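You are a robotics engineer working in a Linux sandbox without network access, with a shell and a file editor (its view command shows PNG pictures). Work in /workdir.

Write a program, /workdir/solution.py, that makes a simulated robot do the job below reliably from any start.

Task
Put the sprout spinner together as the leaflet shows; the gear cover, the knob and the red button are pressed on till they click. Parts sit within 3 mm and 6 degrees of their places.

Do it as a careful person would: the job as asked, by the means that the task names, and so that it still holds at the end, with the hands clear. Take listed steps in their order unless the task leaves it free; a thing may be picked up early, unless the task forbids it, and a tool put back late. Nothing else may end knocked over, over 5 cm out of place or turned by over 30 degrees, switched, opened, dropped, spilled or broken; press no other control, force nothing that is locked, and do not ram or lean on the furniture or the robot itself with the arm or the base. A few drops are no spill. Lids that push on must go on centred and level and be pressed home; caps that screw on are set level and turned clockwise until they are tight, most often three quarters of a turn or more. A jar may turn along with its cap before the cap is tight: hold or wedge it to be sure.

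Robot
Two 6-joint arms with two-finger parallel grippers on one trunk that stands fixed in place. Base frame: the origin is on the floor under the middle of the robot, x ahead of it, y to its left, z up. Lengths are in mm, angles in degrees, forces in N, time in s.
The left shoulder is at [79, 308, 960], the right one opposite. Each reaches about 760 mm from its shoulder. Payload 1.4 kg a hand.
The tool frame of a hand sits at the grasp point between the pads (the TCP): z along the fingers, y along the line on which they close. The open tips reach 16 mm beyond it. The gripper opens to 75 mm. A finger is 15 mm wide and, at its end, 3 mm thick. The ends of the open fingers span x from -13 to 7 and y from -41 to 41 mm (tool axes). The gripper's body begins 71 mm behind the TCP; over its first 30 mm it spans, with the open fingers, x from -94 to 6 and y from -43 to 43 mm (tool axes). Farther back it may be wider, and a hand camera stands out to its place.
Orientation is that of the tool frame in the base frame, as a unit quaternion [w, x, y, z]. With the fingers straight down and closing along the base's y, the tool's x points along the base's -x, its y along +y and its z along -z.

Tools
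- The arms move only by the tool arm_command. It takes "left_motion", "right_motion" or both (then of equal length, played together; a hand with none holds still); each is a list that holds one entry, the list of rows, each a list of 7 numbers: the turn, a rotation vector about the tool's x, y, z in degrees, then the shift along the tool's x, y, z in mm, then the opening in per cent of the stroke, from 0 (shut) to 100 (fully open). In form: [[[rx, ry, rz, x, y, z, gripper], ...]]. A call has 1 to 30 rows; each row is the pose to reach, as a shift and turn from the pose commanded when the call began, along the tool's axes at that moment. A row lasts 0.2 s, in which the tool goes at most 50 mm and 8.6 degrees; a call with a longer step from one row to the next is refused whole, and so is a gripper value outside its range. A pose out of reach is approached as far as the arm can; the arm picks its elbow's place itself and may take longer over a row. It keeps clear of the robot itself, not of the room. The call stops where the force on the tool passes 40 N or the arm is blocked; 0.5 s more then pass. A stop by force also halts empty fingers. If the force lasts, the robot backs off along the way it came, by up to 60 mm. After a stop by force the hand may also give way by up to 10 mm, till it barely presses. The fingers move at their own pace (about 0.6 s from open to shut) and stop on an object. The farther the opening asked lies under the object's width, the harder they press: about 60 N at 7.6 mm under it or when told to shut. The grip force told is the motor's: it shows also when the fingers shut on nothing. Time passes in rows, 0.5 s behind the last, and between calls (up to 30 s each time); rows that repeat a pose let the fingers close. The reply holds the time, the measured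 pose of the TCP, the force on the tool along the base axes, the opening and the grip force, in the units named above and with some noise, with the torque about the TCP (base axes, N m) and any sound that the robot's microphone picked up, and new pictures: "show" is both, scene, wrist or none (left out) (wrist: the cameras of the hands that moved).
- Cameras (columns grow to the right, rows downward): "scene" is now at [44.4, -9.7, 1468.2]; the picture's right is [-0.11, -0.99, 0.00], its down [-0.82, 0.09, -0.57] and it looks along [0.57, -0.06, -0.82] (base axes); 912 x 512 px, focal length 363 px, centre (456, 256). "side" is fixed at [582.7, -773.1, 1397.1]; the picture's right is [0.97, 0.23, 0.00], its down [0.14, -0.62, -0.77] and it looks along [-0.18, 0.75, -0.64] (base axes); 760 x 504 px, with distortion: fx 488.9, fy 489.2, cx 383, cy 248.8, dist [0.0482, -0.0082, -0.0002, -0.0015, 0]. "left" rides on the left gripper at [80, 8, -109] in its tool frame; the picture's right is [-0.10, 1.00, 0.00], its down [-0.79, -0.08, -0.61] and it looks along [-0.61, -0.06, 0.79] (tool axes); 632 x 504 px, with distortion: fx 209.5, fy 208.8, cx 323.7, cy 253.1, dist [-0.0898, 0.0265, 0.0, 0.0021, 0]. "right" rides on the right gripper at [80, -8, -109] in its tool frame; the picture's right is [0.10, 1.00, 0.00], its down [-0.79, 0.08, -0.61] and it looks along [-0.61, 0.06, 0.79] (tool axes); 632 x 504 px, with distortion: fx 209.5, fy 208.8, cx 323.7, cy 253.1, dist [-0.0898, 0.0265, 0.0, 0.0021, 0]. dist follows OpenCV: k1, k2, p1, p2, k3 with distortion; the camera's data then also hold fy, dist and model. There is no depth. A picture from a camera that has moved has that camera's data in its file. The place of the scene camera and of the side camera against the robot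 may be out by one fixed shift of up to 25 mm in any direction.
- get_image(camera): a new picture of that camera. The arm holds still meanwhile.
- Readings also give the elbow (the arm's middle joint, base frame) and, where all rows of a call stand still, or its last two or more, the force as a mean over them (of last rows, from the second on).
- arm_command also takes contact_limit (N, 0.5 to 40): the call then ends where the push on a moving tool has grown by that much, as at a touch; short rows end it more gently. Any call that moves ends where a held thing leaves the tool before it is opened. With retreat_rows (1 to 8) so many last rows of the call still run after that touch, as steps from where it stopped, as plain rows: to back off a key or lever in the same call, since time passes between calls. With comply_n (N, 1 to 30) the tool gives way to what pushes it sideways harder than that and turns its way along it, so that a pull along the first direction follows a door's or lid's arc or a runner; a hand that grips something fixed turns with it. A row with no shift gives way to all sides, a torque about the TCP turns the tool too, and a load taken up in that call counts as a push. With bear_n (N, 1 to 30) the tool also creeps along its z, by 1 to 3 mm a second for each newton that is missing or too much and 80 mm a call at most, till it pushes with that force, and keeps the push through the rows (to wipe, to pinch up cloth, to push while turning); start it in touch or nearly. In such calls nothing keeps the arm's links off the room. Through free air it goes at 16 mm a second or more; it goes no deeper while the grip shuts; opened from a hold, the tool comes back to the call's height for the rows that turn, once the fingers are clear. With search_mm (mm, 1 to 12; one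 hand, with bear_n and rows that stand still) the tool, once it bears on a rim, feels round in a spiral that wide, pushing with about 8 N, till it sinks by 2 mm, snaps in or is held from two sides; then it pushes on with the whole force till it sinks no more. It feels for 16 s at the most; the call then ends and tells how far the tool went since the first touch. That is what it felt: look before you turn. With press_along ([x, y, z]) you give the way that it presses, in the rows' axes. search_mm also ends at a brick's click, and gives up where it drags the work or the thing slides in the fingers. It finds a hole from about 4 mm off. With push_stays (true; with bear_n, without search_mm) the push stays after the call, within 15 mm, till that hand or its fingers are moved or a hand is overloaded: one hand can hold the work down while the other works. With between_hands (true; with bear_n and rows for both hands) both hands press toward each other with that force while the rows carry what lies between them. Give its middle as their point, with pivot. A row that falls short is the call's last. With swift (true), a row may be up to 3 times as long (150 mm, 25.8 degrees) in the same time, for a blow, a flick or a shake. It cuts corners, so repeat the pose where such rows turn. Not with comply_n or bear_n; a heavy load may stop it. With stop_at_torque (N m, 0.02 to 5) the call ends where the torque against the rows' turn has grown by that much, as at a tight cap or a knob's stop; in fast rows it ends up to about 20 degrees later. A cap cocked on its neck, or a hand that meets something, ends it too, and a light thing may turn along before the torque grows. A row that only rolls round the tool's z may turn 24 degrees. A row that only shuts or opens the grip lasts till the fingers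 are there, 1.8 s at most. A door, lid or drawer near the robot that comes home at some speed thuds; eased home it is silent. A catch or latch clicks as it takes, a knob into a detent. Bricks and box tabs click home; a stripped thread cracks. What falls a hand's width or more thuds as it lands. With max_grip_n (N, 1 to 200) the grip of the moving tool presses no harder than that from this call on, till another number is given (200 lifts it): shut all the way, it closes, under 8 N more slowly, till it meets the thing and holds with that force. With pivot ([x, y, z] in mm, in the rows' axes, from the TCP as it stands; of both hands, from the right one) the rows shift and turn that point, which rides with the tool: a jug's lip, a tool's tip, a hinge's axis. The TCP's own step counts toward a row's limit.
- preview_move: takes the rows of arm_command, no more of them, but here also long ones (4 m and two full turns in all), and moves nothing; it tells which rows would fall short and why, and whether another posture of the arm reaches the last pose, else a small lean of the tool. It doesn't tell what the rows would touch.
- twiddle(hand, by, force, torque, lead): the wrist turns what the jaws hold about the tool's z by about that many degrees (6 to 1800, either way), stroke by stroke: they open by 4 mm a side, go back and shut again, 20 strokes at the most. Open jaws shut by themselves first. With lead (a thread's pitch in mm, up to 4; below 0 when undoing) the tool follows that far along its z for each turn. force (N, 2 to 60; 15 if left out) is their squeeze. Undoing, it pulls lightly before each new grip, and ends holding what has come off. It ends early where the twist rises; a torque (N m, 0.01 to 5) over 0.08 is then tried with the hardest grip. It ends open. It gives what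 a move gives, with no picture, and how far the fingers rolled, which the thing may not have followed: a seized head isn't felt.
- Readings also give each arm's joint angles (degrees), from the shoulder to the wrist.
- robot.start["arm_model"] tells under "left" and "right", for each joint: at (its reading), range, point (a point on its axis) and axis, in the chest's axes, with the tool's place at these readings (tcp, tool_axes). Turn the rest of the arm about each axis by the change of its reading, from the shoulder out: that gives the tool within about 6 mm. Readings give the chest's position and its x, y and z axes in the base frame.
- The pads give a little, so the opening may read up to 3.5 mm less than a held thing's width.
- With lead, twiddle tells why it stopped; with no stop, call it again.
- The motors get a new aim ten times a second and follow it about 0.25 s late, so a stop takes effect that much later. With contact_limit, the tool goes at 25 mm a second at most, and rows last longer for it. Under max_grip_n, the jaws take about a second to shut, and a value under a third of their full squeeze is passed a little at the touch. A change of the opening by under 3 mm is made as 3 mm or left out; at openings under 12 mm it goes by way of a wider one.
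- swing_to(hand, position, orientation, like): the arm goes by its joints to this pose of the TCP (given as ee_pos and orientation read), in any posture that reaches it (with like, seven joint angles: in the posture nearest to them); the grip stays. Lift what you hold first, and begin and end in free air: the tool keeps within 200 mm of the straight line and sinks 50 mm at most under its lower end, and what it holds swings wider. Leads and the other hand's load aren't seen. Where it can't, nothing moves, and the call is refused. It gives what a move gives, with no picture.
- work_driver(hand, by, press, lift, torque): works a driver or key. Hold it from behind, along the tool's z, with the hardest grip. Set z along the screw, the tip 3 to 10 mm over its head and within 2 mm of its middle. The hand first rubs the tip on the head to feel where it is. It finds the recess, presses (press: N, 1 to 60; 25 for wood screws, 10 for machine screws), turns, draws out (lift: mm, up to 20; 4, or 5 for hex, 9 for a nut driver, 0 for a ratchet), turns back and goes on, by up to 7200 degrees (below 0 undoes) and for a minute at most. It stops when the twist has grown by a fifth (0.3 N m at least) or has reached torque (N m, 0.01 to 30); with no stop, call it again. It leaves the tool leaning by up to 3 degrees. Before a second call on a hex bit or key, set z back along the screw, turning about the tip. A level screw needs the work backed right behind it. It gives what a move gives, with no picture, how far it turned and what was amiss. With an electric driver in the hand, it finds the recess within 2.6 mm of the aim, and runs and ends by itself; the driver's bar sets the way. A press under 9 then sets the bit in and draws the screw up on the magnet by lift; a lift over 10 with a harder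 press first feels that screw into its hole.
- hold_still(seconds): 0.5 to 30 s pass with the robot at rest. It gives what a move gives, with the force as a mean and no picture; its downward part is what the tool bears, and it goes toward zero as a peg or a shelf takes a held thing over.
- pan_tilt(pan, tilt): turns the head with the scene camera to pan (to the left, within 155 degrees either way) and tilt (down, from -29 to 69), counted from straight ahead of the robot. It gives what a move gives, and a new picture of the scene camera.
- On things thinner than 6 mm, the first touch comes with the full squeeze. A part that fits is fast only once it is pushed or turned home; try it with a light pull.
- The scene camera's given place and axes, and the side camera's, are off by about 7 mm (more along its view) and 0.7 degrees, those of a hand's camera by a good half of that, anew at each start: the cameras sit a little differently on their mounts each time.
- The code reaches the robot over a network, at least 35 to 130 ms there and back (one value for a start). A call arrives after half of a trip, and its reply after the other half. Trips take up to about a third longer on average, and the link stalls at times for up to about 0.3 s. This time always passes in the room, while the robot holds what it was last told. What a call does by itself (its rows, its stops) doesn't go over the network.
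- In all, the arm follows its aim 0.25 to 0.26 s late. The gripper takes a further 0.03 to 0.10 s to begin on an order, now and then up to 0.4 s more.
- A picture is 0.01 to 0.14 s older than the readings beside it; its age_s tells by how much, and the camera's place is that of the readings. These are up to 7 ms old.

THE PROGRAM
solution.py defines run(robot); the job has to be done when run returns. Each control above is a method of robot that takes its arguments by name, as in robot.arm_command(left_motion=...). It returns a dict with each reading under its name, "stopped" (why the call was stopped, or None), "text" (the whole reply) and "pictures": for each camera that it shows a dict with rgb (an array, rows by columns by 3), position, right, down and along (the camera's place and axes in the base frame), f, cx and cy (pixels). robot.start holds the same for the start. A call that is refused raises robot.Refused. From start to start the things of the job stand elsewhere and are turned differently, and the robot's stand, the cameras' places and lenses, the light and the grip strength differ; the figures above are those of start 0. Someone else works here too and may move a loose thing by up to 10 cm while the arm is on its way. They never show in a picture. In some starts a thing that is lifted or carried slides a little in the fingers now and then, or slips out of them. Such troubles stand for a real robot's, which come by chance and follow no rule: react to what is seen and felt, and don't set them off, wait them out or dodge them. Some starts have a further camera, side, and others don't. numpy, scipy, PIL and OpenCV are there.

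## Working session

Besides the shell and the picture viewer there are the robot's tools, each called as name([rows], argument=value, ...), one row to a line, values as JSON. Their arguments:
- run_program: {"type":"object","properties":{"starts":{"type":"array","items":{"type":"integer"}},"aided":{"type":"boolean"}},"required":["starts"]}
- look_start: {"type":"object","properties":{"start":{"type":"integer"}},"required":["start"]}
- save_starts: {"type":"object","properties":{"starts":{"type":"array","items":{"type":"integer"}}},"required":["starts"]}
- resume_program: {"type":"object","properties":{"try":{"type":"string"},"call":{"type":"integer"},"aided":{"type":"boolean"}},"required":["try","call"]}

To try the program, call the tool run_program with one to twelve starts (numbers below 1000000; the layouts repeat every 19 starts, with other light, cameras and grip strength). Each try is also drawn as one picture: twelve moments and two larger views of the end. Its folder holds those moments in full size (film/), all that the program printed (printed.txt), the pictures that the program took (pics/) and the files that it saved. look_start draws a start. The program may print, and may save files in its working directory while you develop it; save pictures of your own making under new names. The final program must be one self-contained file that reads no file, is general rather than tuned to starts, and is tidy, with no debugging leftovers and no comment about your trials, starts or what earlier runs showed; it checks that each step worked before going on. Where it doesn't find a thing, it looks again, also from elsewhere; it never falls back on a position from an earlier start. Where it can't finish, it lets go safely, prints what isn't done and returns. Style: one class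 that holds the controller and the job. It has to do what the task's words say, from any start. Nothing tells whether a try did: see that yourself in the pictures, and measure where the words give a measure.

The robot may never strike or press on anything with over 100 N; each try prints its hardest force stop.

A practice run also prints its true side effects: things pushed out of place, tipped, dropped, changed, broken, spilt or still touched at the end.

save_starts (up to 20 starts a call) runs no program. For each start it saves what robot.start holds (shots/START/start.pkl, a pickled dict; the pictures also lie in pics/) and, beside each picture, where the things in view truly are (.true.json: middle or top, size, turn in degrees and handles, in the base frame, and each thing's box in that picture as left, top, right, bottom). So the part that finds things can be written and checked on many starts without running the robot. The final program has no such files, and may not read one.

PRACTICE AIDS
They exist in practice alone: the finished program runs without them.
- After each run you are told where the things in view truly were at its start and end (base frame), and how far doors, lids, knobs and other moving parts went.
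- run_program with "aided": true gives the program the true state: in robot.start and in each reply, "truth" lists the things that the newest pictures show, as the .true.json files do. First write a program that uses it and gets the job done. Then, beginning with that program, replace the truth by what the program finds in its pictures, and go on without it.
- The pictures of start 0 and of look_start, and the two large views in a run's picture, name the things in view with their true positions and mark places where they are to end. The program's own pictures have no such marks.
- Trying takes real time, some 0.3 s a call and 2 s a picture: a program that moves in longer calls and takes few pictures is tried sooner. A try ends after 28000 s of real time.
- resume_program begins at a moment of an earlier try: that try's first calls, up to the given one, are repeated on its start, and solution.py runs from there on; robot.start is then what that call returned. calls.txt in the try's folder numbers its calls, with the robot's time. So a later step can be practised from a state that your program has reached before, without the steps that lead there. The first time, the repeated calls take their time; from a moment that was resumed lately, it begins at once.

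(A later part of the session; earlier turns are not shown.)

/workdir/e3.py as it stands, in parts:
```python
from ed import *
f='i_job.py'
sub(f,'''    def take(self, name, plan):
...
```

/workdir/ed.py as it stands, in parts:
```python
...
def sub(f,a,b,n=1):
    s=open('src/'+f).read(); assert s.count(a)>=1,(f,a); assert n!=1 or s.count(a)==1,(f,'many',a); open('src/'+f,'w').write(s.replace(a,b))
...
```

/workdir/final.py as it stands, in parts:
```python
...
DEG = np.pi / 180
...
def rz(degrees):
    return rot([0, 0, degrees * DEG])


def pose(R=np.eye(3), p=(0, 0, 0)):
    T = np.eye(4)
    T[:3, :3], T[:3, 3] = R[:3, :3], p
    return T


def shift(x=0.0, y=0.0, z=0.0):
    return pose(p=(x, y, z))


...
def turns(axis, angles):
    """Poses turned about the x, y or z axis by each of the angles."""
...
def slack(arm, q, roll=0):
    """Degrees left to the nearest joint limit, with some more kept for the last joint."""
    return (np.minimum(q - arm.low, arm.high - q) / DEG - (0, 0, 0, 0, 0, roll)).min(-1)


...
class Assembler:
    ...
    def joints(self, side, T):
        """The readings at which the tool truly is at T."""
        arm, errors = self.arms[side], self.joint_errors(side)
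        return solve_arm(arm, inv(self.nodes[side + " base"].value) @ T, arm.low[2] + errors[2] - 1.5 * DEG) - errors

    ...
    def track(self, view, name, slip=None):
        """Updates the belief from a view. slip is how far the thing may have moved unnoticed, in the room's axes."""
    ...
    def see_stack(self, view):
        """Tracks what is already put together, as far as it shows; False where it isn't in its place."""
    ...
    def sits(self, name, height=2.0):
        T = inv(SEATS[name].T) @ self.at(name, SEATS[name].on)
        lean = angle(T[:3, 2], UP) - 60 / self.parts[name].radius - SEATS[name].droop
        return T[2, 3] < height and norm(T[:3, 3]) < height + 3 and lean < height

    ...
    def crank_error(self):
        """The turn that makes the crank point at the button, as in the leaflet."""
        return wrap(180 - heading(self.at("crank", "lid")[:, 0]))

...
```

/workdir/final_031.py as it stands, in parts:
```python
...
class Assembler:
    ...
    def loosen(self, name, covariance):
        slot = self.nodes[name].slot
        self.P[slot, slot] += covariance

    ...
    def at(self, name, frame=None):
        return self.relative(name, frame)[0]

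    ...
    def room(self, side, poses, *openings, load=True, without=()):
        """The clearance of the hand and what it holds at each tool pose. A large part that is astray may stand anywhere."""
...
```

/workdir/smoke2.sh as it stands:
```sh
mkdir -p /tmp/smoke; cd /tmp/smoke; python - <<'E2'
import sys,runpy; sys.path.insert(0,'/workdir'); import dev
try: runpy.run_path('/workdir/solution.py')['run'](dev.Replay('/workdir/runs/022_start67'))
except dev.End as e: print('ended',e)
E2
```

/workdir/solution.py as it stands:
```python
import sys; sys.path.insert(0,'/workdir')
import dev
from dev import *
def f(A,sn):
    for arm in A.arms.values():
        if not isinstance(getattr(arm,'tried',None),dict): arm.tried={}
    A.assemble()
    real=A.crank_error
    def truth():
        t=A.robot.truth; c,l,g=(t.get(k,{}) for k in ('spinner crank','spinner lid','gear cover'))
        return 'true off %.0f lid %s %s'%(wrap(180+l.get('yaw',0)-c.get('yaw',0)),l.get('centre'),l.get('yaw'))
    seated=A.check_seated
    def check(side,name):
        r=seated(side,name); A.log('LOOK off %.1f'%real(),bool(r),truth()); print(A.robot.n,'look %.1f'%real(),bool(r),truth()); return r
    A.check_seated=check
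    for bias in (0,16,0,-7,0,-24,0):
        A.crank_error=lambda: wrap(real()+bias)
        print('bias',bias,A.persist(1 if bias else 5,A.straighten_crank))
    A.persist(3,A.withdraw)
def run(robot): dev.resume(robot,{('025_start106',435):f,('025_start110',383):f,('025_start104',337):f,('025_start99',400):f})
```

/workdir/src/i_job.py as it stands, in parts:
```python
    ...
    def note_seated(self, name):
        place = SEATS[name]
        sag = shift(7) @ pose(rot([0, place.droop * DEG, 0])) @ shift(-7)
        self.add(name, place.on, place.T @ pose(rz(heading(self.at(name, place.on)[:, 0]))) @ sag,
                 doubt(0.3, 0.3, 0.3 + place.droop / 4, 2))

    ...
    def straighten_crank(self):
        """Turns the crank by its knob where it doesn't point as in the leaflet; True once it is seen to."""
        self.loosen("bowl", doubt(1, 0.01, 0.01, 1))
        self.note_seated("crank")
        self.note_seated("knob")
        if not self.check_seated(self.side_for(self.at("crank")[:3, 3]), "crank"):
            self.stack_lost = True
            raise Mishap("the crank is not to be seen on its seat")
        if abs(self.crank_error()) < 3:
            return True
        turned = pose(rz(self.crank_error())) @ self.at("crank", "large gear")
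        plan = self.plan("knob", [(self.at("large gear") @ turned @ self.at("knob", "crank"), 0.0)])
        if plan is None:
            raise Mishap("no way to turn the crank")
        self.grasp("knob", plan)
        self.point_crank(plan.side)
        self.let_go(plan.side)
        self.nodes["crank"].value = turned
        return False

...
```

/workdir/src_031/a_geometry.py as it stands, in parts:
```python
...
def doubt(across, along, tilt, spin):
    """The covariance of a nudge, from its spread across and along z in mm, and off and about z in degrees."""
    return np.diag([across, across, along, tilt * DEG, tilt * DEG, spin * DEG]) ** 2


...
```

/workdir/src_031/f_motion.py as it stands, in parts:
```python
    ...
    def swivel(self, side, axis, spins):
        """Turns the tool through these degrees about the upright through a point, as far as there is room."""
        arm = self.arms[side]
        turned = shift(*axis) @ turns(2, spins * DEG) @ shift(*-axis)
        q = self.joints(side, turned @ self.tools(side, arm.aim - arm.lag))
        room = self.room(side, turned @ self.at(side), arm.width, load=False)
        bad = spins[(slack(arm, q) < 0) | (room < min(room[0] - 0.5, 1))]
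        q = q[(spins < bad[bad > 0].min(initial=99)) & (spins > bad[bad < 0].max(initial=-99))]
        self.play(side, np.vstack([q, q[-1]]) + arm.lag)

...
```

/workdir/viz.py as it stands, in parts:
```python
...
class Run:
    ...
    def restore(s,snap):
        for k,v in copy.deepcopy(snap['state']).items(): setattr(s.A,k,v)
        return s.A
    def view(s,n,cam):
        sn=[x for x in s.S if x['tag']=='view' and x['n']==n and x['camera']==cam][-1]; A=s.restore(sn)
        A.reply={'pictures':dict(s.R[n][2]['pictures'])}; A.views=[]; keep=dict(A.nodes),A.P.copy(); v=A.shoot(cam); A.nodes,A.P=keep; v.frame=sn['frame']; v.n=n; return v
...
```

```bash
cd /workdir; awk '$1>=470' runs/032_start106/log.txt | grep -v -E "track (left|right) (board|basket|plate|button|large|small|bowl)" | cut -c1-200 | grep -E "LOOK|PLAN|swivel|point|crank|grip|>>>|!!|lid" | sed -n 1,140p
```

```text
470      track right lid OK q0.70 c1.00 s6 d[ 0.3  0.4 -0.4 -0.6  0.3 -0. ]
470      track right crank OK q0.57 c0.85 s8 d[-0.5  0.4  1.1  0.8  1.  -0.2] | q0.60 c0.87 s11 d[-0.7  0.4  1.3 -0.   0.4 -0.6]
470      track right crank OK q0.60 c0.88 s2 d[-0.2 -0.1  0.7 -0.2 -0.1 -0. ] | q0.62 c0.90 s9 d[-0.4 -0.1  1.  -1.2 -1.1 -0.7]
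470 SEATED crank True (0.3 -0.5 1.2 y78.1 t6.8) bowl (485.5 -1.6 758.9 y-30.1 t0.2)
470    TRUE {'name': 'spinner lid', 'centre': [496.0, 0.0, 839.0], 'size': [192.0, 150.0, 15.0], 'yaw': -30.0, 'tilt': 0, 'foot_top_z': [832.0, 847.0]}
470    TRUE {'name': 'spinner crank', 'centre': [506.0, -5.0, 866.0], 'size': [66.0, 24.0, 23.0], 'yaw': 150.0, 'tilt': 7, 'foot_top_z': [850.0, 882.0]}
470    TRUE {'name': 'spinner crank', 'centre': [506.0, -5.0, 866.0], 'size': [66.0, 24.0, 23.0], 'yaw': 150.0, 'tilt': 7, 'foot_top_z': [850.0, 882.0]}
470 LOOK off -0.5 True true off 0 lid [496.0, 0.0, 839.0] -30.0
471      track right lid OK q0.70 c1.00 s4 d[-0.  -0.  -0.4 -0.5  0.2 -0. ]
471      track right crank OK q0.61 c0.87 s8 d[-0.5  0.3  1.2  1.   0.4  0.4] | q0.62 c0.88 s9 d[-0.6  0.4  1.3  0.4 -0.1  0.1]
471      track right crank OK q0.62 c0.88 s2 d[-0.2 -0.1  0.6 -0.1 -0.1  0. ] | q0.63 c0.89 s7 d[-0.4 -0.2  1.  -1.  -1.  -0.5]
471 SEATED crank True (0.3 -0.5 1.2 y78.2 t6.6) bowl (485.5 -1.9 758.9 y-30.0 t0.2)
471    TRUE {'name': 'spinner lid', 'centre': [496.0, 0.0, 839.0], 'size': [192.0, 150.0, 15.0], 'yaw': -30.0, 'tilt': 0, 'foot_top_z': [832.0, 847.0]}
471    TRUE {'name': 'spinner crank', 'centre': [506.0, -5.0, 866.0], 'size': [66.0, 24.0, 23.0], 'yaw': 150.0, 'tilt': 7, 'foot_top_z': [850.0, 882.0]}
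471    TRUE {'name': 'spinner crank', 'centre': [506.0, -5.0, 866.0], 'size': [66.0, 24.0, 23.0], 'yaw': 150.0, 'tilt': 7, 'foot_top_z': [850.0, 882.0]}
471 LOOK off -0.6 True true off 0 lid [496.0, 0.0, 839.0] -30.0
471 PLAN knob left cost 0.4 pitch 24/24 yaw -88/-72 w 23.0 to (469.6 -6.9 865.4 y107.4 t6.4) 0.4s
479    glide -18.6 went -18.0 over 0.6 F [-0.1 -0.4  1.4] 
480    grip 0 w 21.4 f 59.1
482    swivel 20 15 over 0.0 (-2.4 10.8 -0.9 y-43.4 t3.1)
482    point -179.2 -> -179.2
483    grip 30.4 w 30.4 f 0.1
484    glide 31.0 went 29.4 over -1.7 F [-0.9  0.4 -0.3] 
486      track right lid OK q0.68 c1.00 s1 d[ 1.   0.1  0.4 -0.   0.  -0.2]
486      track right crank OK q0.69 c0.93 s4 d[-0.3  0.   0.6  1.5 -2.4  1.7] | q0.70 c0.93 s6 d[-0.4  0.   0.9  0.8 -3.1  1.3]
486      track right crank OK q0.65 c0.89 s1 d[-0.1 -0.1  0.5  0.  -0.2  0. ] | q0.65 c0.90 s5 d[-0.3 -0.1  0.7 -0.8 -1.  -0.5]
486 SEATED crank True (0.1 -0.3 1.0 y90.4 t6.5) bowl (485.6 -1.8 759.2 y-29.9 t0.2)
486    TRUE {'name': 'spinner lid', 'centre': [496.0, 0.0, 839.0], 'size': [192.0, 150.0, 15.0], 'yaw': -30.0, 'tilt': 0, 'foot_top_z': [832.0, 847.0]}
486    TRUE {'name': 'spinner crank', 'centre': [504.0, -9.0, 866.0], 'size': [66.0, 24.0, 23.0], 'yaw': 162.0, 'tilt': 7, 'foot_top_z': [850.0, 881.0]}
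486    TRUE {'name': 'spinner crank', 'centre': [504.0, -9.0, 866.0], 'size': [66.0, 24.0, 23.0], 'yaw': 162.0, 'tilt': 7, 'foot_top_z': [850.0, 881.0]}
486 LOOK off -12.7 True true off -12 lid [496.0, 0.0, 839.0] -30.0
486 PLAN knob left cost 0.5 pitch 25/25 yaw -61/-73 w 23.0 to (474.3 4.4 865.6 y91.3 t6.3) 0.3s
492    glide -17.4 went -15.3 over 2.1 F [0.2 0.5 0.6] 
493    glide -2.0 went -2.8 over 1.3 F [0.5 0.8 0.4] 
494    grip 0 w 21.8 f 58.8
495    swivel 18 -13 over -1.1 (-0.7 -10.0 -2.3 y-70.7 t0.6)
495    point -167.2 -> -167.2
496    grip 30.8 w 30.8 f 0.0
497    glide 30.0 went 25.4 over -5.7 F [-0.6  0.5 -0.2] 
499      track right lid OK q0.72 c1.00 s5 d[ 0.4 -0.5 -0.7 -0.5 -0.1  0.1]
499      track right crank OK q0.64 c0.89 s1 d[-0.2 -0.   0.6 -0.7  0.1 -0.1] | q0.64 c0.89 s1 d[-0.2 -0.   0.6 -1.  -0.2 -0.2]
499      track right crank OK q0.64 c0.89 s0 d[-0.1 -0.1  0.3 -0.1  0.  -0.1] | q0.64 c0.89 s1 d[-0.1 -0.1  0.4 -0.4 -0.2 -0.2]
499 SEATED crank True (0.1 -0.1 0.9 y77.8 t7.4) bowl (485.2 -2.6 759.2 y-30.1 t0.2)
499    TRUE {'name': 'spinner lid', 'centre': [496.0, 0.0, 839.0], 'size': [192.0, 150.0, 15.0], 'yaw': -30.0, 'tilt': 0, 'foot_top_z': [832.0, 847.0]}
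499    TRUE {'name': 'spinner crank', 'centre': [504.0, -6.0, 866.0], 'size': [66.0, 24.0, 23.0], 'yaw': 150.0, 'tilt': 7, 'foot_top_z': [850.0, 882.0]}
499    TRUE {'name': 'spinner crank', 'centre': [504.0, -6.0, 866.0], 'size': [66.0, 24.0, 23.0], 'yaw': 150.0, 'tilt': 7, 'foot_top_z': [850.0, 882.0]}
499 LOOK off -0.1 True true off 0 lid [496.0, 0.0, 839.0] -30.0
500      track right lid OK q0.71 c1.00 s4 d[ 0.6  0.  -0.3 -0.4  0.1  0. ]
500      track right crank OK q0.63 c0.88 s1 d[-0.2  0.   0.5 -0.4 -0.1 -0.2] | q0.62 c0.88 s1 d[-0.3  0.   0.5 -0.5 -0.3 -0.3]
500      track right crank OK q0.63 c0.88 s0 d[-0.1 -0.1  0.3 -0.  -0.  -0.1] | q0.63 c0.88 s1 d[-0.1 -0.1  0.3 -0.2 -0.2 -0.2]
500 SEATED crank True (0.1 -0.2 0.9 y77.7 t7.4) bowl (484.9 -2.5 759.2 y-30.1 t0.2)
500    TRUE {'name': 'spinner lid', 'centre': [496.0, 0.0, 839.0], 'size': [192.0, 150.0, 15.0], 'yaw': -30.0, 'tilt': 0, 'foot_top_z': [832.0, 847.0]}
500    TRUE {'name': 'spinner crank', 'centre': [504.0, -6.0, 866.0], 'size': [66.0, 24.0, 23.0], 'yaw': 150.0, 'tilt': 7, 'foot_top_z': [850.0, 882.0]}
500    TRUE {'name': 'spinner crank', 'centre': [504.0, -6.0, 866.0], 'size': [66.0, 24.0, 23.0], 'yaw': 150.0, 'tilt': 7, 'foot_top_z': [850.0, 882.0]}
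500 LOOK off 0.0 True true off 0 lid [496.0, 0.0, 839.0] -30.0
500 PLAN knob left cost 0.6 pitch 26/26 yaw 17/10 w 23.0 to (476.5 8.2 865.0 y84.6 t7.2) 0.3s
507    glide -14.3 went -12.5 over 1.8 F [ 0.3  0.3 -0.1] 
508    glide -1.8 went -1.3 over 2.3 F [-4.2  2.7 -0.1] 
509    grip 0 w 21.4 f 59.0
510    swivel 12 -7 over 2.0 (-0.6 -4.7 -0.4 y-64.6 t0.6)
510    point -179.8 -> -179.8
511    grip 30.4 w 30.4 f 0.0
512    glide 32.6 went 26.6 over -4.5 F [-0.1  0.2 -0.6] 
514      track right lid OK q0.72 c1.00 s5 d[-0.   0.7  0.1 -0.5  0.2 -0. ]
514      track right crank OK q0.61 c0.84 s9 d[-0.8  0.1  0.7  0.5  3.3 -1.9] | q0.58 c0.83 s10 d[-0.8  0.1  0.9 -2.8  3.  -1.2]
514      track right crank OK q0.62 c0.92 s1 d[-0.2 -0.1  0.4  0.1  0.1 -0.2] | q0.61 c0.91 s1 d[-0.2 -0.1  0.4 -0.1 -0.  -0.3]
514 SEATED crank True (-0.1 -0.5 1.0 y74.5 t7.5) bowl (485.6 -2.6 759.3 y-30.1 t0.2)
514    TRUE {'name': 'spinner lid', 'centre': [496.0, 0.0, 839.0], 'size': [192.0, 150.0, 15.0], 'yaw': -30.0, 'tilt': 0, 'foot_top_z': [832.0, 847.0]}
514    TRUE {'name': 'spinner crank', 'centre': [506.0, -5.0, 866.0], 'size': [66.0, 24.0, 23.0], 'yaw': 147.0, 'tilt': 7, 'foot_top_z': [850.0, 881.0]}
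514    TRUE {'name': 'spinner crank', 'centre': [506.0, -5.0, 866.0], 'size': [66.0, 24.0, 23.0], 'yaw': 147.0, 'tilt': 7, 'foot_top_z': [850.0, 881.0]}
514 LOOK off 3.1 True true off 3 lid [496.0, 0.0, 839.0] -30.0
514 PLAN knob right cost 0.6 pitch 26/26 yaw 89/-267 w 23.0 to (474.7 3.5 865.1 y92.1 t7.3) 0.3s
522    glide -17.8 went -16.7 over 1.1 F [1.6 1.5 0.1] 
523    grip 0 w 21.8 f 58.9
524    swivel 8 3 over 1.0 (-0.7 1.4 -0.1 y-54.3 t0.6)
524    point 176.8 -> 176.8
525    grip 30.8 w 30.8 f 0.2
526    glide 32.1 went 33.8 over 2.8 F [-2.  -0.9 -0.8] 
528      track right lid OK q0.63 c1.00 s5 d[ 0.5  1.4  0.3 -0.1 -0.1 -0.2]
528      track right crank OK q0.58 c0.90 s7 d[-0.8  0.4  0.4  0.5 -0.7 -0.3] | q0.56 c0.88 s9 d[-0.7  0.4  0.9 -0.9  2.   1. ]
528      track right crank OK q0.58 c0.88 s1 d[-0.2 -0.   0.3 -0.1 -0.2 -0.2] | q0.58 c0.88 s3 d[-0.3  0.   0.3 -0.4 -0.8 -0.6]
528 SEATED crank True (-0.0 -0.5 1.2 y76.9 t7.4) bowl (486.1 -1.7 759.3 y-30.0 t0.3)
528    TRUE {'name': 'spinner lid', 'centre': [497.0, 0.0, 839.0], 'size': [192.0, 150.0, 15.0], 'yaw': -30.0, 'tilt': 0, 'foot_top_z': [832.0, 847.0]}
528    TRUE {'name': 'spinner crank', 'centre': [506.0, -5.0, 866.0], 'size': [66.0, 24.0, 23.0], 'yaw': 149.0, 'tilt': 7, 'foot_top_z': [850.0, 881.0]}
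528    TRUE {'name': 'spinner crank', 'centre': [506.0, -5.0, 866.0], 'size': [66.0, 24.0, 23.0], 'yaw': 149.0, 'tilt': 7, 'foot_top_z': [850.0, 881.0]}
528 LOOK off 0.7 True true off 1 lid [497.0, 0.0, 839.0] -30.0
529      track right lid OK q0.71 c1.00 s4 d[ 0.1 -0.1 -0.8 -0.4 -0.1  0.1]
529      track right crank OK q0.61 c0.90 s5 d[-0.3  0.3  0.9  1.3  0.3 -0.3] | q0.62 c0.90 s6 d[-0.4  0.3  1.   1.  -0.  -0.5]
529      track right crank OK q0.62 c0.90 s1 d[-0.1 -0.1  0.5 -0.  -0.1 -0. ] | q0.62 c0.90 s3 d[-0.3 -0.1  0.7 -0.6 -0.6 -0.3]
529 SEATED crank True (0.3 -0.3 1.1 y77.3 t7.0) bowl (485.7 -2.0 759.3 y-30.1 t0.3)
529    TRUE {'name': 'spinner lid', 'centre': [497.0, 0.0, 839.0], 'size': [192.0, 150.0, 15.0], 'yaw': -30.0, 'tilt': 0, 'foot_top_z': [832.0, 847.0]}
529    TRUE {'name': 'spinner crank', 'centre': [506.0, -5.0, 866.0], 'size': [66.0, 24.0, 23.0], 'yaw': 149.0, 'tilt': 7, 'foot_top_z': [850.0, 881.0]}
529    TRUE {'name': 'spinner crank', 'centre': [506.0, -5.0, 866.0], 'size': [66.0, 24.0, 23.0], 'yaw': 149.0, 'tilt': 7, 'foot_top_z': [850.0, 881.0]}
529 LOOK off 0.2 True true off 1 lid [497.0, 0.0, 839.0] -30.0
529 PLAN knob right cost 1.0 pitch 29/29 yaw 62/38 w 23.0 to (487.3 18.2 865.6 y68.1 t6.8) 0.3s
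536    glide -15.5 went -13.6 over 1.9 F [0.4 1.1 0.7] 
537    glide -1.9 went -0.3 over 3.5 F [1.4 1.  1.1] 
538    glide -1.6 went -3.5 over 1.6 F [-0.5  1.1  0.4] 
539    grip 0 w 21.8 f 59.0
541    swivel 29 -24 over 1.4 (-4.8 -18.5 -0.9 y-80.4 t2.9)
541    point 179.7 -> 179.7
542    grip 30.8 w 30.8 f 0.1
543    glide 32.4 went 27.0 over -3.9 F [-0.6 -1.4 -0.9] 
545      track right lid OK q0.63 c1.00 s3 d[-0.7  0.1 -0.1 -0.2 -0.1  0.3]
545      track right crank OK q0.60 c0.85 s2 d[-0.4  0.3  0.2  0.7  0.6 -1.3] | q0.60 c0.85 s2 d[-0.4  0.3  0.3  0.7  0.6 -1.3]
545      track right crank OK q0.60 c0.89 s0 d[-0.1 -0.   0.2 -0.   0.  -0.2] | q0.60 c0.89 s1 d[-0.2 -0.1  0.3 -0.1 -0.1 -0.2]
545 SEATED crank True (0.0 -0.3 1.0 y54.7 t8.0) bowl (486.2 -2.3 759.3 y-30.3 t0.3)
545    TRUE {'name': 'spinner lid', 'centre': [497.0, 0.0, 839.0], 'size': [192.0, 150.0, 15.0], 'yaw': -30.0, 'tilt': 0, 'foot_top_z': [832.0, 847.0]}
545    TRUE {'name': 'spinner crank', 'centre': [511.0, 1.0, 866.0], 'size': [66.0, 24.0, 23.0], 'yaw': 127.0, 'tilt': 7, 'foot_top_z': [850.0, 881.0]}
545    TRUE {'name': 'spinner crank', 'centre': [511.0, 1.0, 866.0], 'size': [66.0, 24.0, 23.0], 'yaw': 127.0, 'tilt': 7, 'foot_top_z': [850.0, 881.0]}
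545 LOOK off 22.8 True true off 23 lid [497.0, 0.0, 839.0] -30.0
545 PLAN knob left cost 0.7 pitch 27/27 yaw -20/2 w 23.0 to (475.2 4.0 864.8 y92.4 t7.8) 0.3s
553    glide -15.5 went -11.7 over 3.8 F [ 0.7 -0.5  0.7] 
554    glide -3.8 went -3.9 over 3.8 F [-0.8 -0.2  0.8] 
555    grip 0 w 21.4 f 58.6
556    swivel 28 23 over 2.8 (-4.6 3.4 -1.5 y-49.5 t0.9)
556    point 157.1 -> 157.1
557    grip 30.4 w 30.4 f 0.1
558    glide 33.7 went 25.6 over -5.4 F [-0.1  0.4 -1.9] 
560      track right lid OK q0.63 c1.00 s5 d[ 0.2  1.  -0.3 -0.4  0.1 -0. ]
560      track right crank OK q0.36 c0.79 s6 d[-0.3  0.6  0.4  1.9 -0.7  1.2] | q0.63 c0.91 s56 d[ -0.2   0.6   0.3   2.3 -13.4   6.3]
560      track right crank OK q0.59 c0.88 s1 d[-0.2 -0.   0.3 -0.  -0.1 -0.3] | q0.60 c0.87 s8 d[-0.3  0.1  0.3 -0.5 -2.  -1.5]
560 SEATED crank True (0.3 -0.5 1.2 y62.4 t6.4) bowl (486.4 -2.0 759.3 y-30.3 t0.3)
560    TRUE {'name': 'spinner lid', 'centre': [497.0, 0.0, 839.0], 'size': [192.0, 150.0, 15.0], 'yaw': -30.0, 'tilt': 0, 'foot_top_z': [832.0, 847.0]}
560    TRUE {'name': 'spinner crank', 'centre': [510.0, 0.0, 866.0], 'size': [66.0, 24.0, 23.0], 'yaw': 133.0, 'tilt': 7, 'foot_top_z': [850.0, 881.0]}
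560    TRUE {'name': 'spinner crank', 'centre': [510.0, 0.0, 866.0], 'size': [66.0, 24.0, 23.0], 'yaw': 133.0, 'tilt': 7, 'foot_top_z': [850.0, 881.0]}
560 LOOK off 15.2 True true off 17 lid [497.0, 0.0, 839.0] -30.0
560 PLAN knob right cost 1.3 pitch 31/31 yaw 32/47 w 23.0 to (475.6 4.4 866.0 y77.2 t6.2) 0.3s
571    glide -19.0 went -19.2 over -0.1 F [1.1 0.  0.2] 
572    grip 0 w 21.2 f 58.5
574    swivel 20 15 over -0.5 (-2.0 8.3 -1.1 y-57.6 t2.2)
574    point 164.9 -> 164.9
575    grip 30.2 w 30.2 f 0.1
576    glide 28.7 went 22.8 over -8.1 F [-0.2  0.4 -1.5] 
577    glide 5.0 went 5.0 over -8.1 F [-0.4 -0.2 -0.6] 
578      track right lid OK q0.69 c1.00 s4 d[-0.3  0.6 -0.4 -0.4 -0.   0. ]
578      track right crank OK q0.56 c0.90 s10 d[ 0.   0.7  0.7  2.4 -1.1  2.7] | q0.63 c0.91 s17 d[-0.3  0.6  1.   1.8 -5.7  1. ]
578      track right crank OK q0.51 c0.88 s1 d[-0.1  0.   0.4 -0.1  0.1  0.1] | q0.58 c0.91 s22 d[-0.5 -0.2  1.5 -3.  -2.  -0.2]
578 SEATED crank True (0.5 -0.3 1.3 y75.0 t5.1) bowl (486.5 -2.1 759.3 y-30.3 t0.3)
578    TRUE {'name': 'spinner lid', 'centre': [497.0, 0.0, 839.0], 'size': [192.0, 150.0, 15.0], 'yaw': -30.0, 'tilt': 0, 'foot_top_z': [832.0, 847.0]}
```

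```bash
cd /workdir && cp final_031.py solution.py && cat > e4.py <<'EOF'
from ed import *
sub('f_motion.py','''        """Turns the tool through these degrees about the upright through a point, as far as there is room."""''',
'''        """Turns the tool through these degrees about the upright through a point, as far as there is room; the crank goes along."""''')
sub('f_motion.py','''room = self.room(side, turned @ self.at(side), arm.width, load=False)''','''room = self.room(side, turned @ self.at(side), arm.width, load=False, without=["crank"])''')
sub('i_job.py','''        self.loosen("bowl", doubt(1, 0.01, 0.01, 1))
        self.note_seated("crank")
        self.note_seated("knob")
''','''        self.note_seated("crank")
        self.note_seated("knob")
        self.loosen("crank", doubt(0, 0, 0, 6))
        self.loosen("bowl", doubt(1, 0.01, 0.01, 1))
''')
EOF
python e4.py; python build.py; python unused.py; grep -n "def doubt" -A4 src/a_geometry.py; cat viz.py | head -50
```

```text
2164 lines; longest 132
unused: ['__init__']
[]
[]
72:def doubt(across, along, tilt, spin):
73-    """The covariance of a nudge, from its spread across and along z in mm, and off and about z in degrees."""
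74-    return np.diag([across, across, along, tilt * DEG, tilt * DEG, spin * DEG]) ** 2
75-
76-
from dev import *
from lib0 import save,grid,gam
def overlay(view,items,z=2,crop=None,g=.7):
    "items: (P in cam frame, colour)"
    im=gam(np.clip(view.image,0,255),g); o=np.zeros(2)
    if crop is not None:
        x0,y0,x1,y1=[int(c) for c in crop]; im=cv2.getRectSubPix(im,(x1-x0,y1-y0),((x0+x1-1)/2,(y0+y1-1)/2)); o=np.array([x0,y0])
    im=cv2.resize(im,None,fx=z,fy=z,interpolation=cv2.INTER_CUBIC)
    for X,c in items:
        X=X[X[:,2]>10]
        for u in (project(view,X)-o+.5)*z-.5:
            if 0<=u[0]<im.shape[1]-1 and 0<=u[1]<im.shape[0]-1: cv2.circle(im,(int(u[0]*16),int(u[1]*16)),10,c,-1,cv2.LINE_AA,4)
    return im
def edges_of(A,view,name,T=None):
    T=A.at(name,view.frame) if T is None else T
    shape=A.board if name=='board' else A.parts[name].shape
    e=expected_edges(view,shape,T,A.around(view,name),A.at(view.frame)[2,:3]); return apply(T,e.P)
def show(A,view,names=None,z=1.5,crop=None):
    names=names or ['board',*A.known]
    return overlay(view,[(edges_of(A,view,n),(255,0,255) if n=='board' else (0,255,255)) for n in names],z,crop)
def near(A,view,name,n=320,T=None,m=1.25):
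    T=A.at(name,view.frame) if T is None else T; p=A.parts[name]; c=apply(T,p.centre); u=project(view,c); r=int(max(m*p.radius*view.focal[0]/c[2],14))
    im=overlay(view,[(edges_of(A,view,name,T),(255,0,255))],n/(2*r),(int(u[0])-r,int(u[1])-r,int(u[0])+r,int(u[1])+r))
    return cv2.resize(im,(n,n))[::-1,::-1].copy() if view.hand else cv2.resize(im,(n,n))
def text(im,s,y=14): 
    im=np.ascontiguousarray(im); cv2.putText(im,str(s),(3,y),0,.45,(0,0,0),3); cv2.putText(im,str(s),(3,y),0,.45,(255,255,0),1); return im
_P=make_parts(); core.make_parts=lambda:_P
def masks(v):
    im=np.zeros(v.image.shape,np.uint8)
    for k,c in dict(white=(255,255,255),grey=(90,90,200),wood=(140,90,40),green=(0,200,0),yellow=(255,230,0),red=(255,0,0)).items(): im[v.tints[k]]=c
    return im
def scene_of(folder):
    R=list(records(folder)); A=Assembler(Record(start=R[0][2])); A.read(R[5][2]);  A.add("scene camera", None, make_view(A.reply["pictures"]["scene"]).told, doubt(16, 16, 0.8, 0.8))
    A.add('board',None,shift(520,0,750),doubt(90,50,.01,7)); v=A.shoot('scene'); A.find_board(v); return A,v
def snaps(folder):
    f=open(folder+'/snaps.pkl','rb')
    while True:
        try: yield pickle.load(f)
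        except EOFError: return
class Run:
    "a recorded try: restore the assembler at a snapshot"
    def __init__(s,folder): s.R=list(records(folder)); s.R=[s.R[0]]*s.R[0][1].get('n0',0)+s.R; s.S=list(snaps(folder)); s.A=Assembler(Record(start=s.R[0][2])); s.s=int(folder.split('start')[1].strip('/'))%19
    def restore(s,snap):
        for k,v in copy.deepcopy(snap['state']).items(): setattr(s.A,k,v)
        return s.A
    def view(s,n,cam):
        sn=[x for x in s.S if x['tag']=='view' and x['n']==n and x['camera']==cam][-1]; A=s.restore(sn)
        A.reply={'pictures':dict(s.R[n][2]['pictures'])}; A.views=[]; keep=dict(A.nodes),A.P.copy(); v=A.shoot(cam); A.nodes,A.P=keep; v.frame=sn['frame']; v.n=n; return v
    def idents(s,name=None):
        for sn in s.S:
```

```bash
cd /workdir && cat > t66.py <<'EOF'
from viz import *
import re,time
R=Run('runs/032_start106')
true={470:0,486:-12,499:0,514:3,528:1,545:23,560:17,578:6}
for n,t in true.items():
    out=[]
    for wrong in (0,-8,8):
        v=R.view(n,'right'); A=R.A
        A.nodes['crank'].value=pose(rz(wrong))@A.nodes['crank'].value
        pri=A.crank_error(); A.loosen('crank',doubt(0,0,0,6))
        for name in ['board']: A.track(v,name)
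        A.see_stack(v); ok=bool(A.track(v,'crank',doubt(2,4,4,4))) and A.sits('crank')
        out.append('%5.1f -> %5.1f %s'%(pri,A.crank_error(),ok))
    print(n,'true',t,' | '.join(out))
# swivel clipping with and without the crank as an obstacle
for n in (555,572,509):
    sn=[x for x in R.S if x['tag']=='view' and x['n']==n][-1]; A=R.restore(sn); side=sn['camera']; arm=A.arms[side]
    axis=A.at('large gear')[:3,3]; spins=np.arange(-28,29,4.)
    turned=shift(*axis)@turns(2,spins*DEG)@shift(*-axis)
    print(n,side,'with',A.room(side,turned@A.at(side),arm.width,load=False).round(1))
    print(n,side,'w/o ',A.room(side,turned@A.at(side),arm.width,load=False,without=['crank']).round(1))
    print('   slack',slack(arm,A.joints(side,turned@A.at(side))).round(0))
EOF
time python t66.py; cp final.py solution.py; bash smoke2.sh
```

```text
470 true 0   0.6 ->  -0.6 True |   8.6 ->  -0.5 True |  -7.4 ->  -0.8 True
486 true -12 -16.0 -> -12.5 True |  -8.0 -> -12.4 True | -24.0 -> -12.5 True
499 true 0  -0.0 ->  -0.1 True |   8.0 ->   0.0 True |  -8.0 ->   0.1 True
514 true 3   7.0 ->   2.7 True |  15.0 ->   2.9 True |  -1.0 ->   2.6 True
528 true 1   0.0 ->   0.7 True |   8.0 ->   0.8 True |  -8.0 ->   0.2 True
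545 true 23  24.0 ->  22.7 True |  32.0 ->  22.8 True |  16.0 ->  22.7 True
560 true 17   0.0 ->  14.8 True |   8.0 ->  15.0 True |  -8.0 ->  14.2 True
578 true 6   0.0 ->   5.1 True |   8.0 ->   5.8 True |  -8.0 ->   3.9 True
555 left with [ 4.9  2.3  1.5  0.5  0.5  2.3  4.9  5.9  3.1  1.2 -0.5 -0.5 -0.5  0.5  2.3]
555 left w/o  [19.5 19.5 19.5 19.5 19.2 18.5 17.8 17.5 17.5 17.5 17.5 17.5 17.5 17.6 17.6]
   slack [20. 22. 25. 27. 28. 30. 31. 32. 32. 32. 32. 32. 31. 30. 29.]
572 right with [ 9.4  7.9  5.7  4.7  4.6  4.7  6.2  6.5  6.8  7.1  7.3  8.8 11.2 12.5 15.1]
572 right w/o  [22.5 21.4 20.1 19.6 19.7 20.1 19.9 20.4 20.4 20.7 20.7 20.7 20.7 20.7 20.4]
   slack [ 5. 10. 15. 19. 23. 26. 29. 32. 34. 36. 38. 39. 40. 41. 42.]
509 left with [5.5 3.6 1.7 0.9 0.5 1.7 3.7 6.6 5.9 4.1 3.6 3.1 3.6 5.3 7.8]
509 left w/o  [19.7 19.5 19.6 19.9 20.1 20.4 20.7 21.  21.  21.  20.7 20.7 20.4 20.1 19.9]
   slack [30. 31. 31. 30. 30. 29. 27. 26. 24. 22. 19. 16. 12.  8.  3.]
ended 16 get_image
real	0m16.281s
user	0m15.903s
sys	0m0.279s
```

```bash
cd /workdir && cmp final.py solution.py && cp final.py final_033.py && cp -r src src_033 && diff final_031.py solution.py; grep -n -E "open\(|import " solution.py; python -m pyflakes solution.py 2>/dev/null | head
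```

```text
1138c1138
<         """Turns the tool through these degrees about the upright through a point, as far as there is room."""
---
>         """Turns the tool through these degrees about the upright through a point, as far as there is room; the crank goes along."""
1142c1142
<         room = self.room(side, turned @ self.at(side), arm.width, load=False)
---
>         room = self.room(side, turned @ self.at(side), arm.width, load=False, without=["crank"])
1824c1824
<     def take(self, name, plan):
---
>     def grasp(self, name, plan):
1851c1851,1854
<         self.lift(side, 18, 5, show="wrist")
---
> 
>     def take(self, name, plan):
>         self.grasp(name, plan)
>         self.lift(plan.side, 18, 5, show="wrist")
1853c1856
<         self.check_load(side, self.shoot(side))
---
>         self.check_load(plan.side, self.shoot(plan.side))
2003a2007,2010
>     def crank_error(self):
>         """The turn that makes the crank point at the button, as in the leaflet."""
>         return wrap(180 - heading(self.at("crank", "lid")[:, 0]))
> 
2005,2006c2012
<         """Turns the crank, by its hub or its knob, till it points at the button's post as in the leaflet."""
<         held, axis = self.arms[side].held, self.at("large gear")[:3, 3]
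---
>         """Turns the held crank the leaflet's way, with a swing to either side that leaves its shaft in the middle of the play."""
2008,2019c2014,2017
<         if held == "crank":
<             off = wrap(180 - heading(self.at("crank", "lid")[:, 0]))
<             ends = [0, off + np.copysign(SHAFT_PLAY, off), off - np.copysign(SHAFT_PLAY, off), off]
<             self.swivel(side, axis, np.concatenate([np.linspace(a, b, 6 + int(abs(b - a) / 2)) for a, b in zip(ends, ends[1:])]))
<             return
<         for attempt in range(4):
<             off = wrap(180 - heading((self.at("knob", "lid") - SEATS["large gear"].T)[:3, 3]))
<             if abs(off) < 2.5 or attempt == 3:
<                 break
<             self.swivel(side, axis, np.linspace(0, off, 6 + int(abs(off) / 2)))
<         crank = self.nodes["crank"]
<         crank.value = pose(rz(180 - off - heading(self.at("crank", "lid")[:, 0]))) @ crank.value
---
>         off = self.crank_error()
>         ends = [0, off + np.copysign(SHAFT_PLAY, off), off - np.copysign(SHAFT_PLAY, off), off]
>         spins = [np.linspace(a, b, 6 + int(abs(b - a) / 2)) for a, b in zip(ends, ends[1:])]
>         self.swivel(side, self.at("large gear")[:3, 3], np.concatenate(spins))
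2046c2044
<         if name in ("crank", "knob"):
---
>         if name == "crank":
2111a2110,2130
>     def straighten_crank(self):
>         """Turns the crank by its knob where it doesn't point as in the leaflet; True once it is seen to."""
>         self.note_seated("crank")
>         self.note_seated("knob")
>         self.loosen("crank", doubt(0, 0, 0, 6))
>         self.loosen("bowl", doubt(1, 0.01, 0.01, 1))
>         if not self.check_seated(self.side_for(self.at("crank")[:3, 3]), "crank"):
>             self.stack_lost = True
>             raise Mishap("the crank is not to be seen on its seat")
>         if abs(self.crank_error()) < 3:
>             return True
>         turned = pose(rz(self.crank_error())) @ self.at("crank", "large gear")
>         plan = self.plan("knob", [(self.at("large gear") @ turned @ self.at("knob", "crank"), 0.0)])
>         if plan is None:
>             raise Mishap("no way to turn the crank")
>         self.grasp("knob", plan)
>         self.point_crank(plan.side)
>         self.let_go(plan.side)
>         self.nodes["crank"].value = turned
>         return False
> 
2123a2143,2144
>         if len(self.placed) == len(SEATS) and not self.persist(5, self.straighten_crank):
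>             print("not done: the crank is not seen to point as in the leaflet")
2:from itertools import product
3:from operator import itemgetter
4:from types import SimpleNamespace as Record
6:import cv2
7:import numpy as np
8:from scipy.ndimage import grey_erosion
9:from scipy.optimize import minimize
10:from scipy.spatial import ConvexHull
11:from scipy.spatial.transform import Rotation
12:from scipy.special import expit
```

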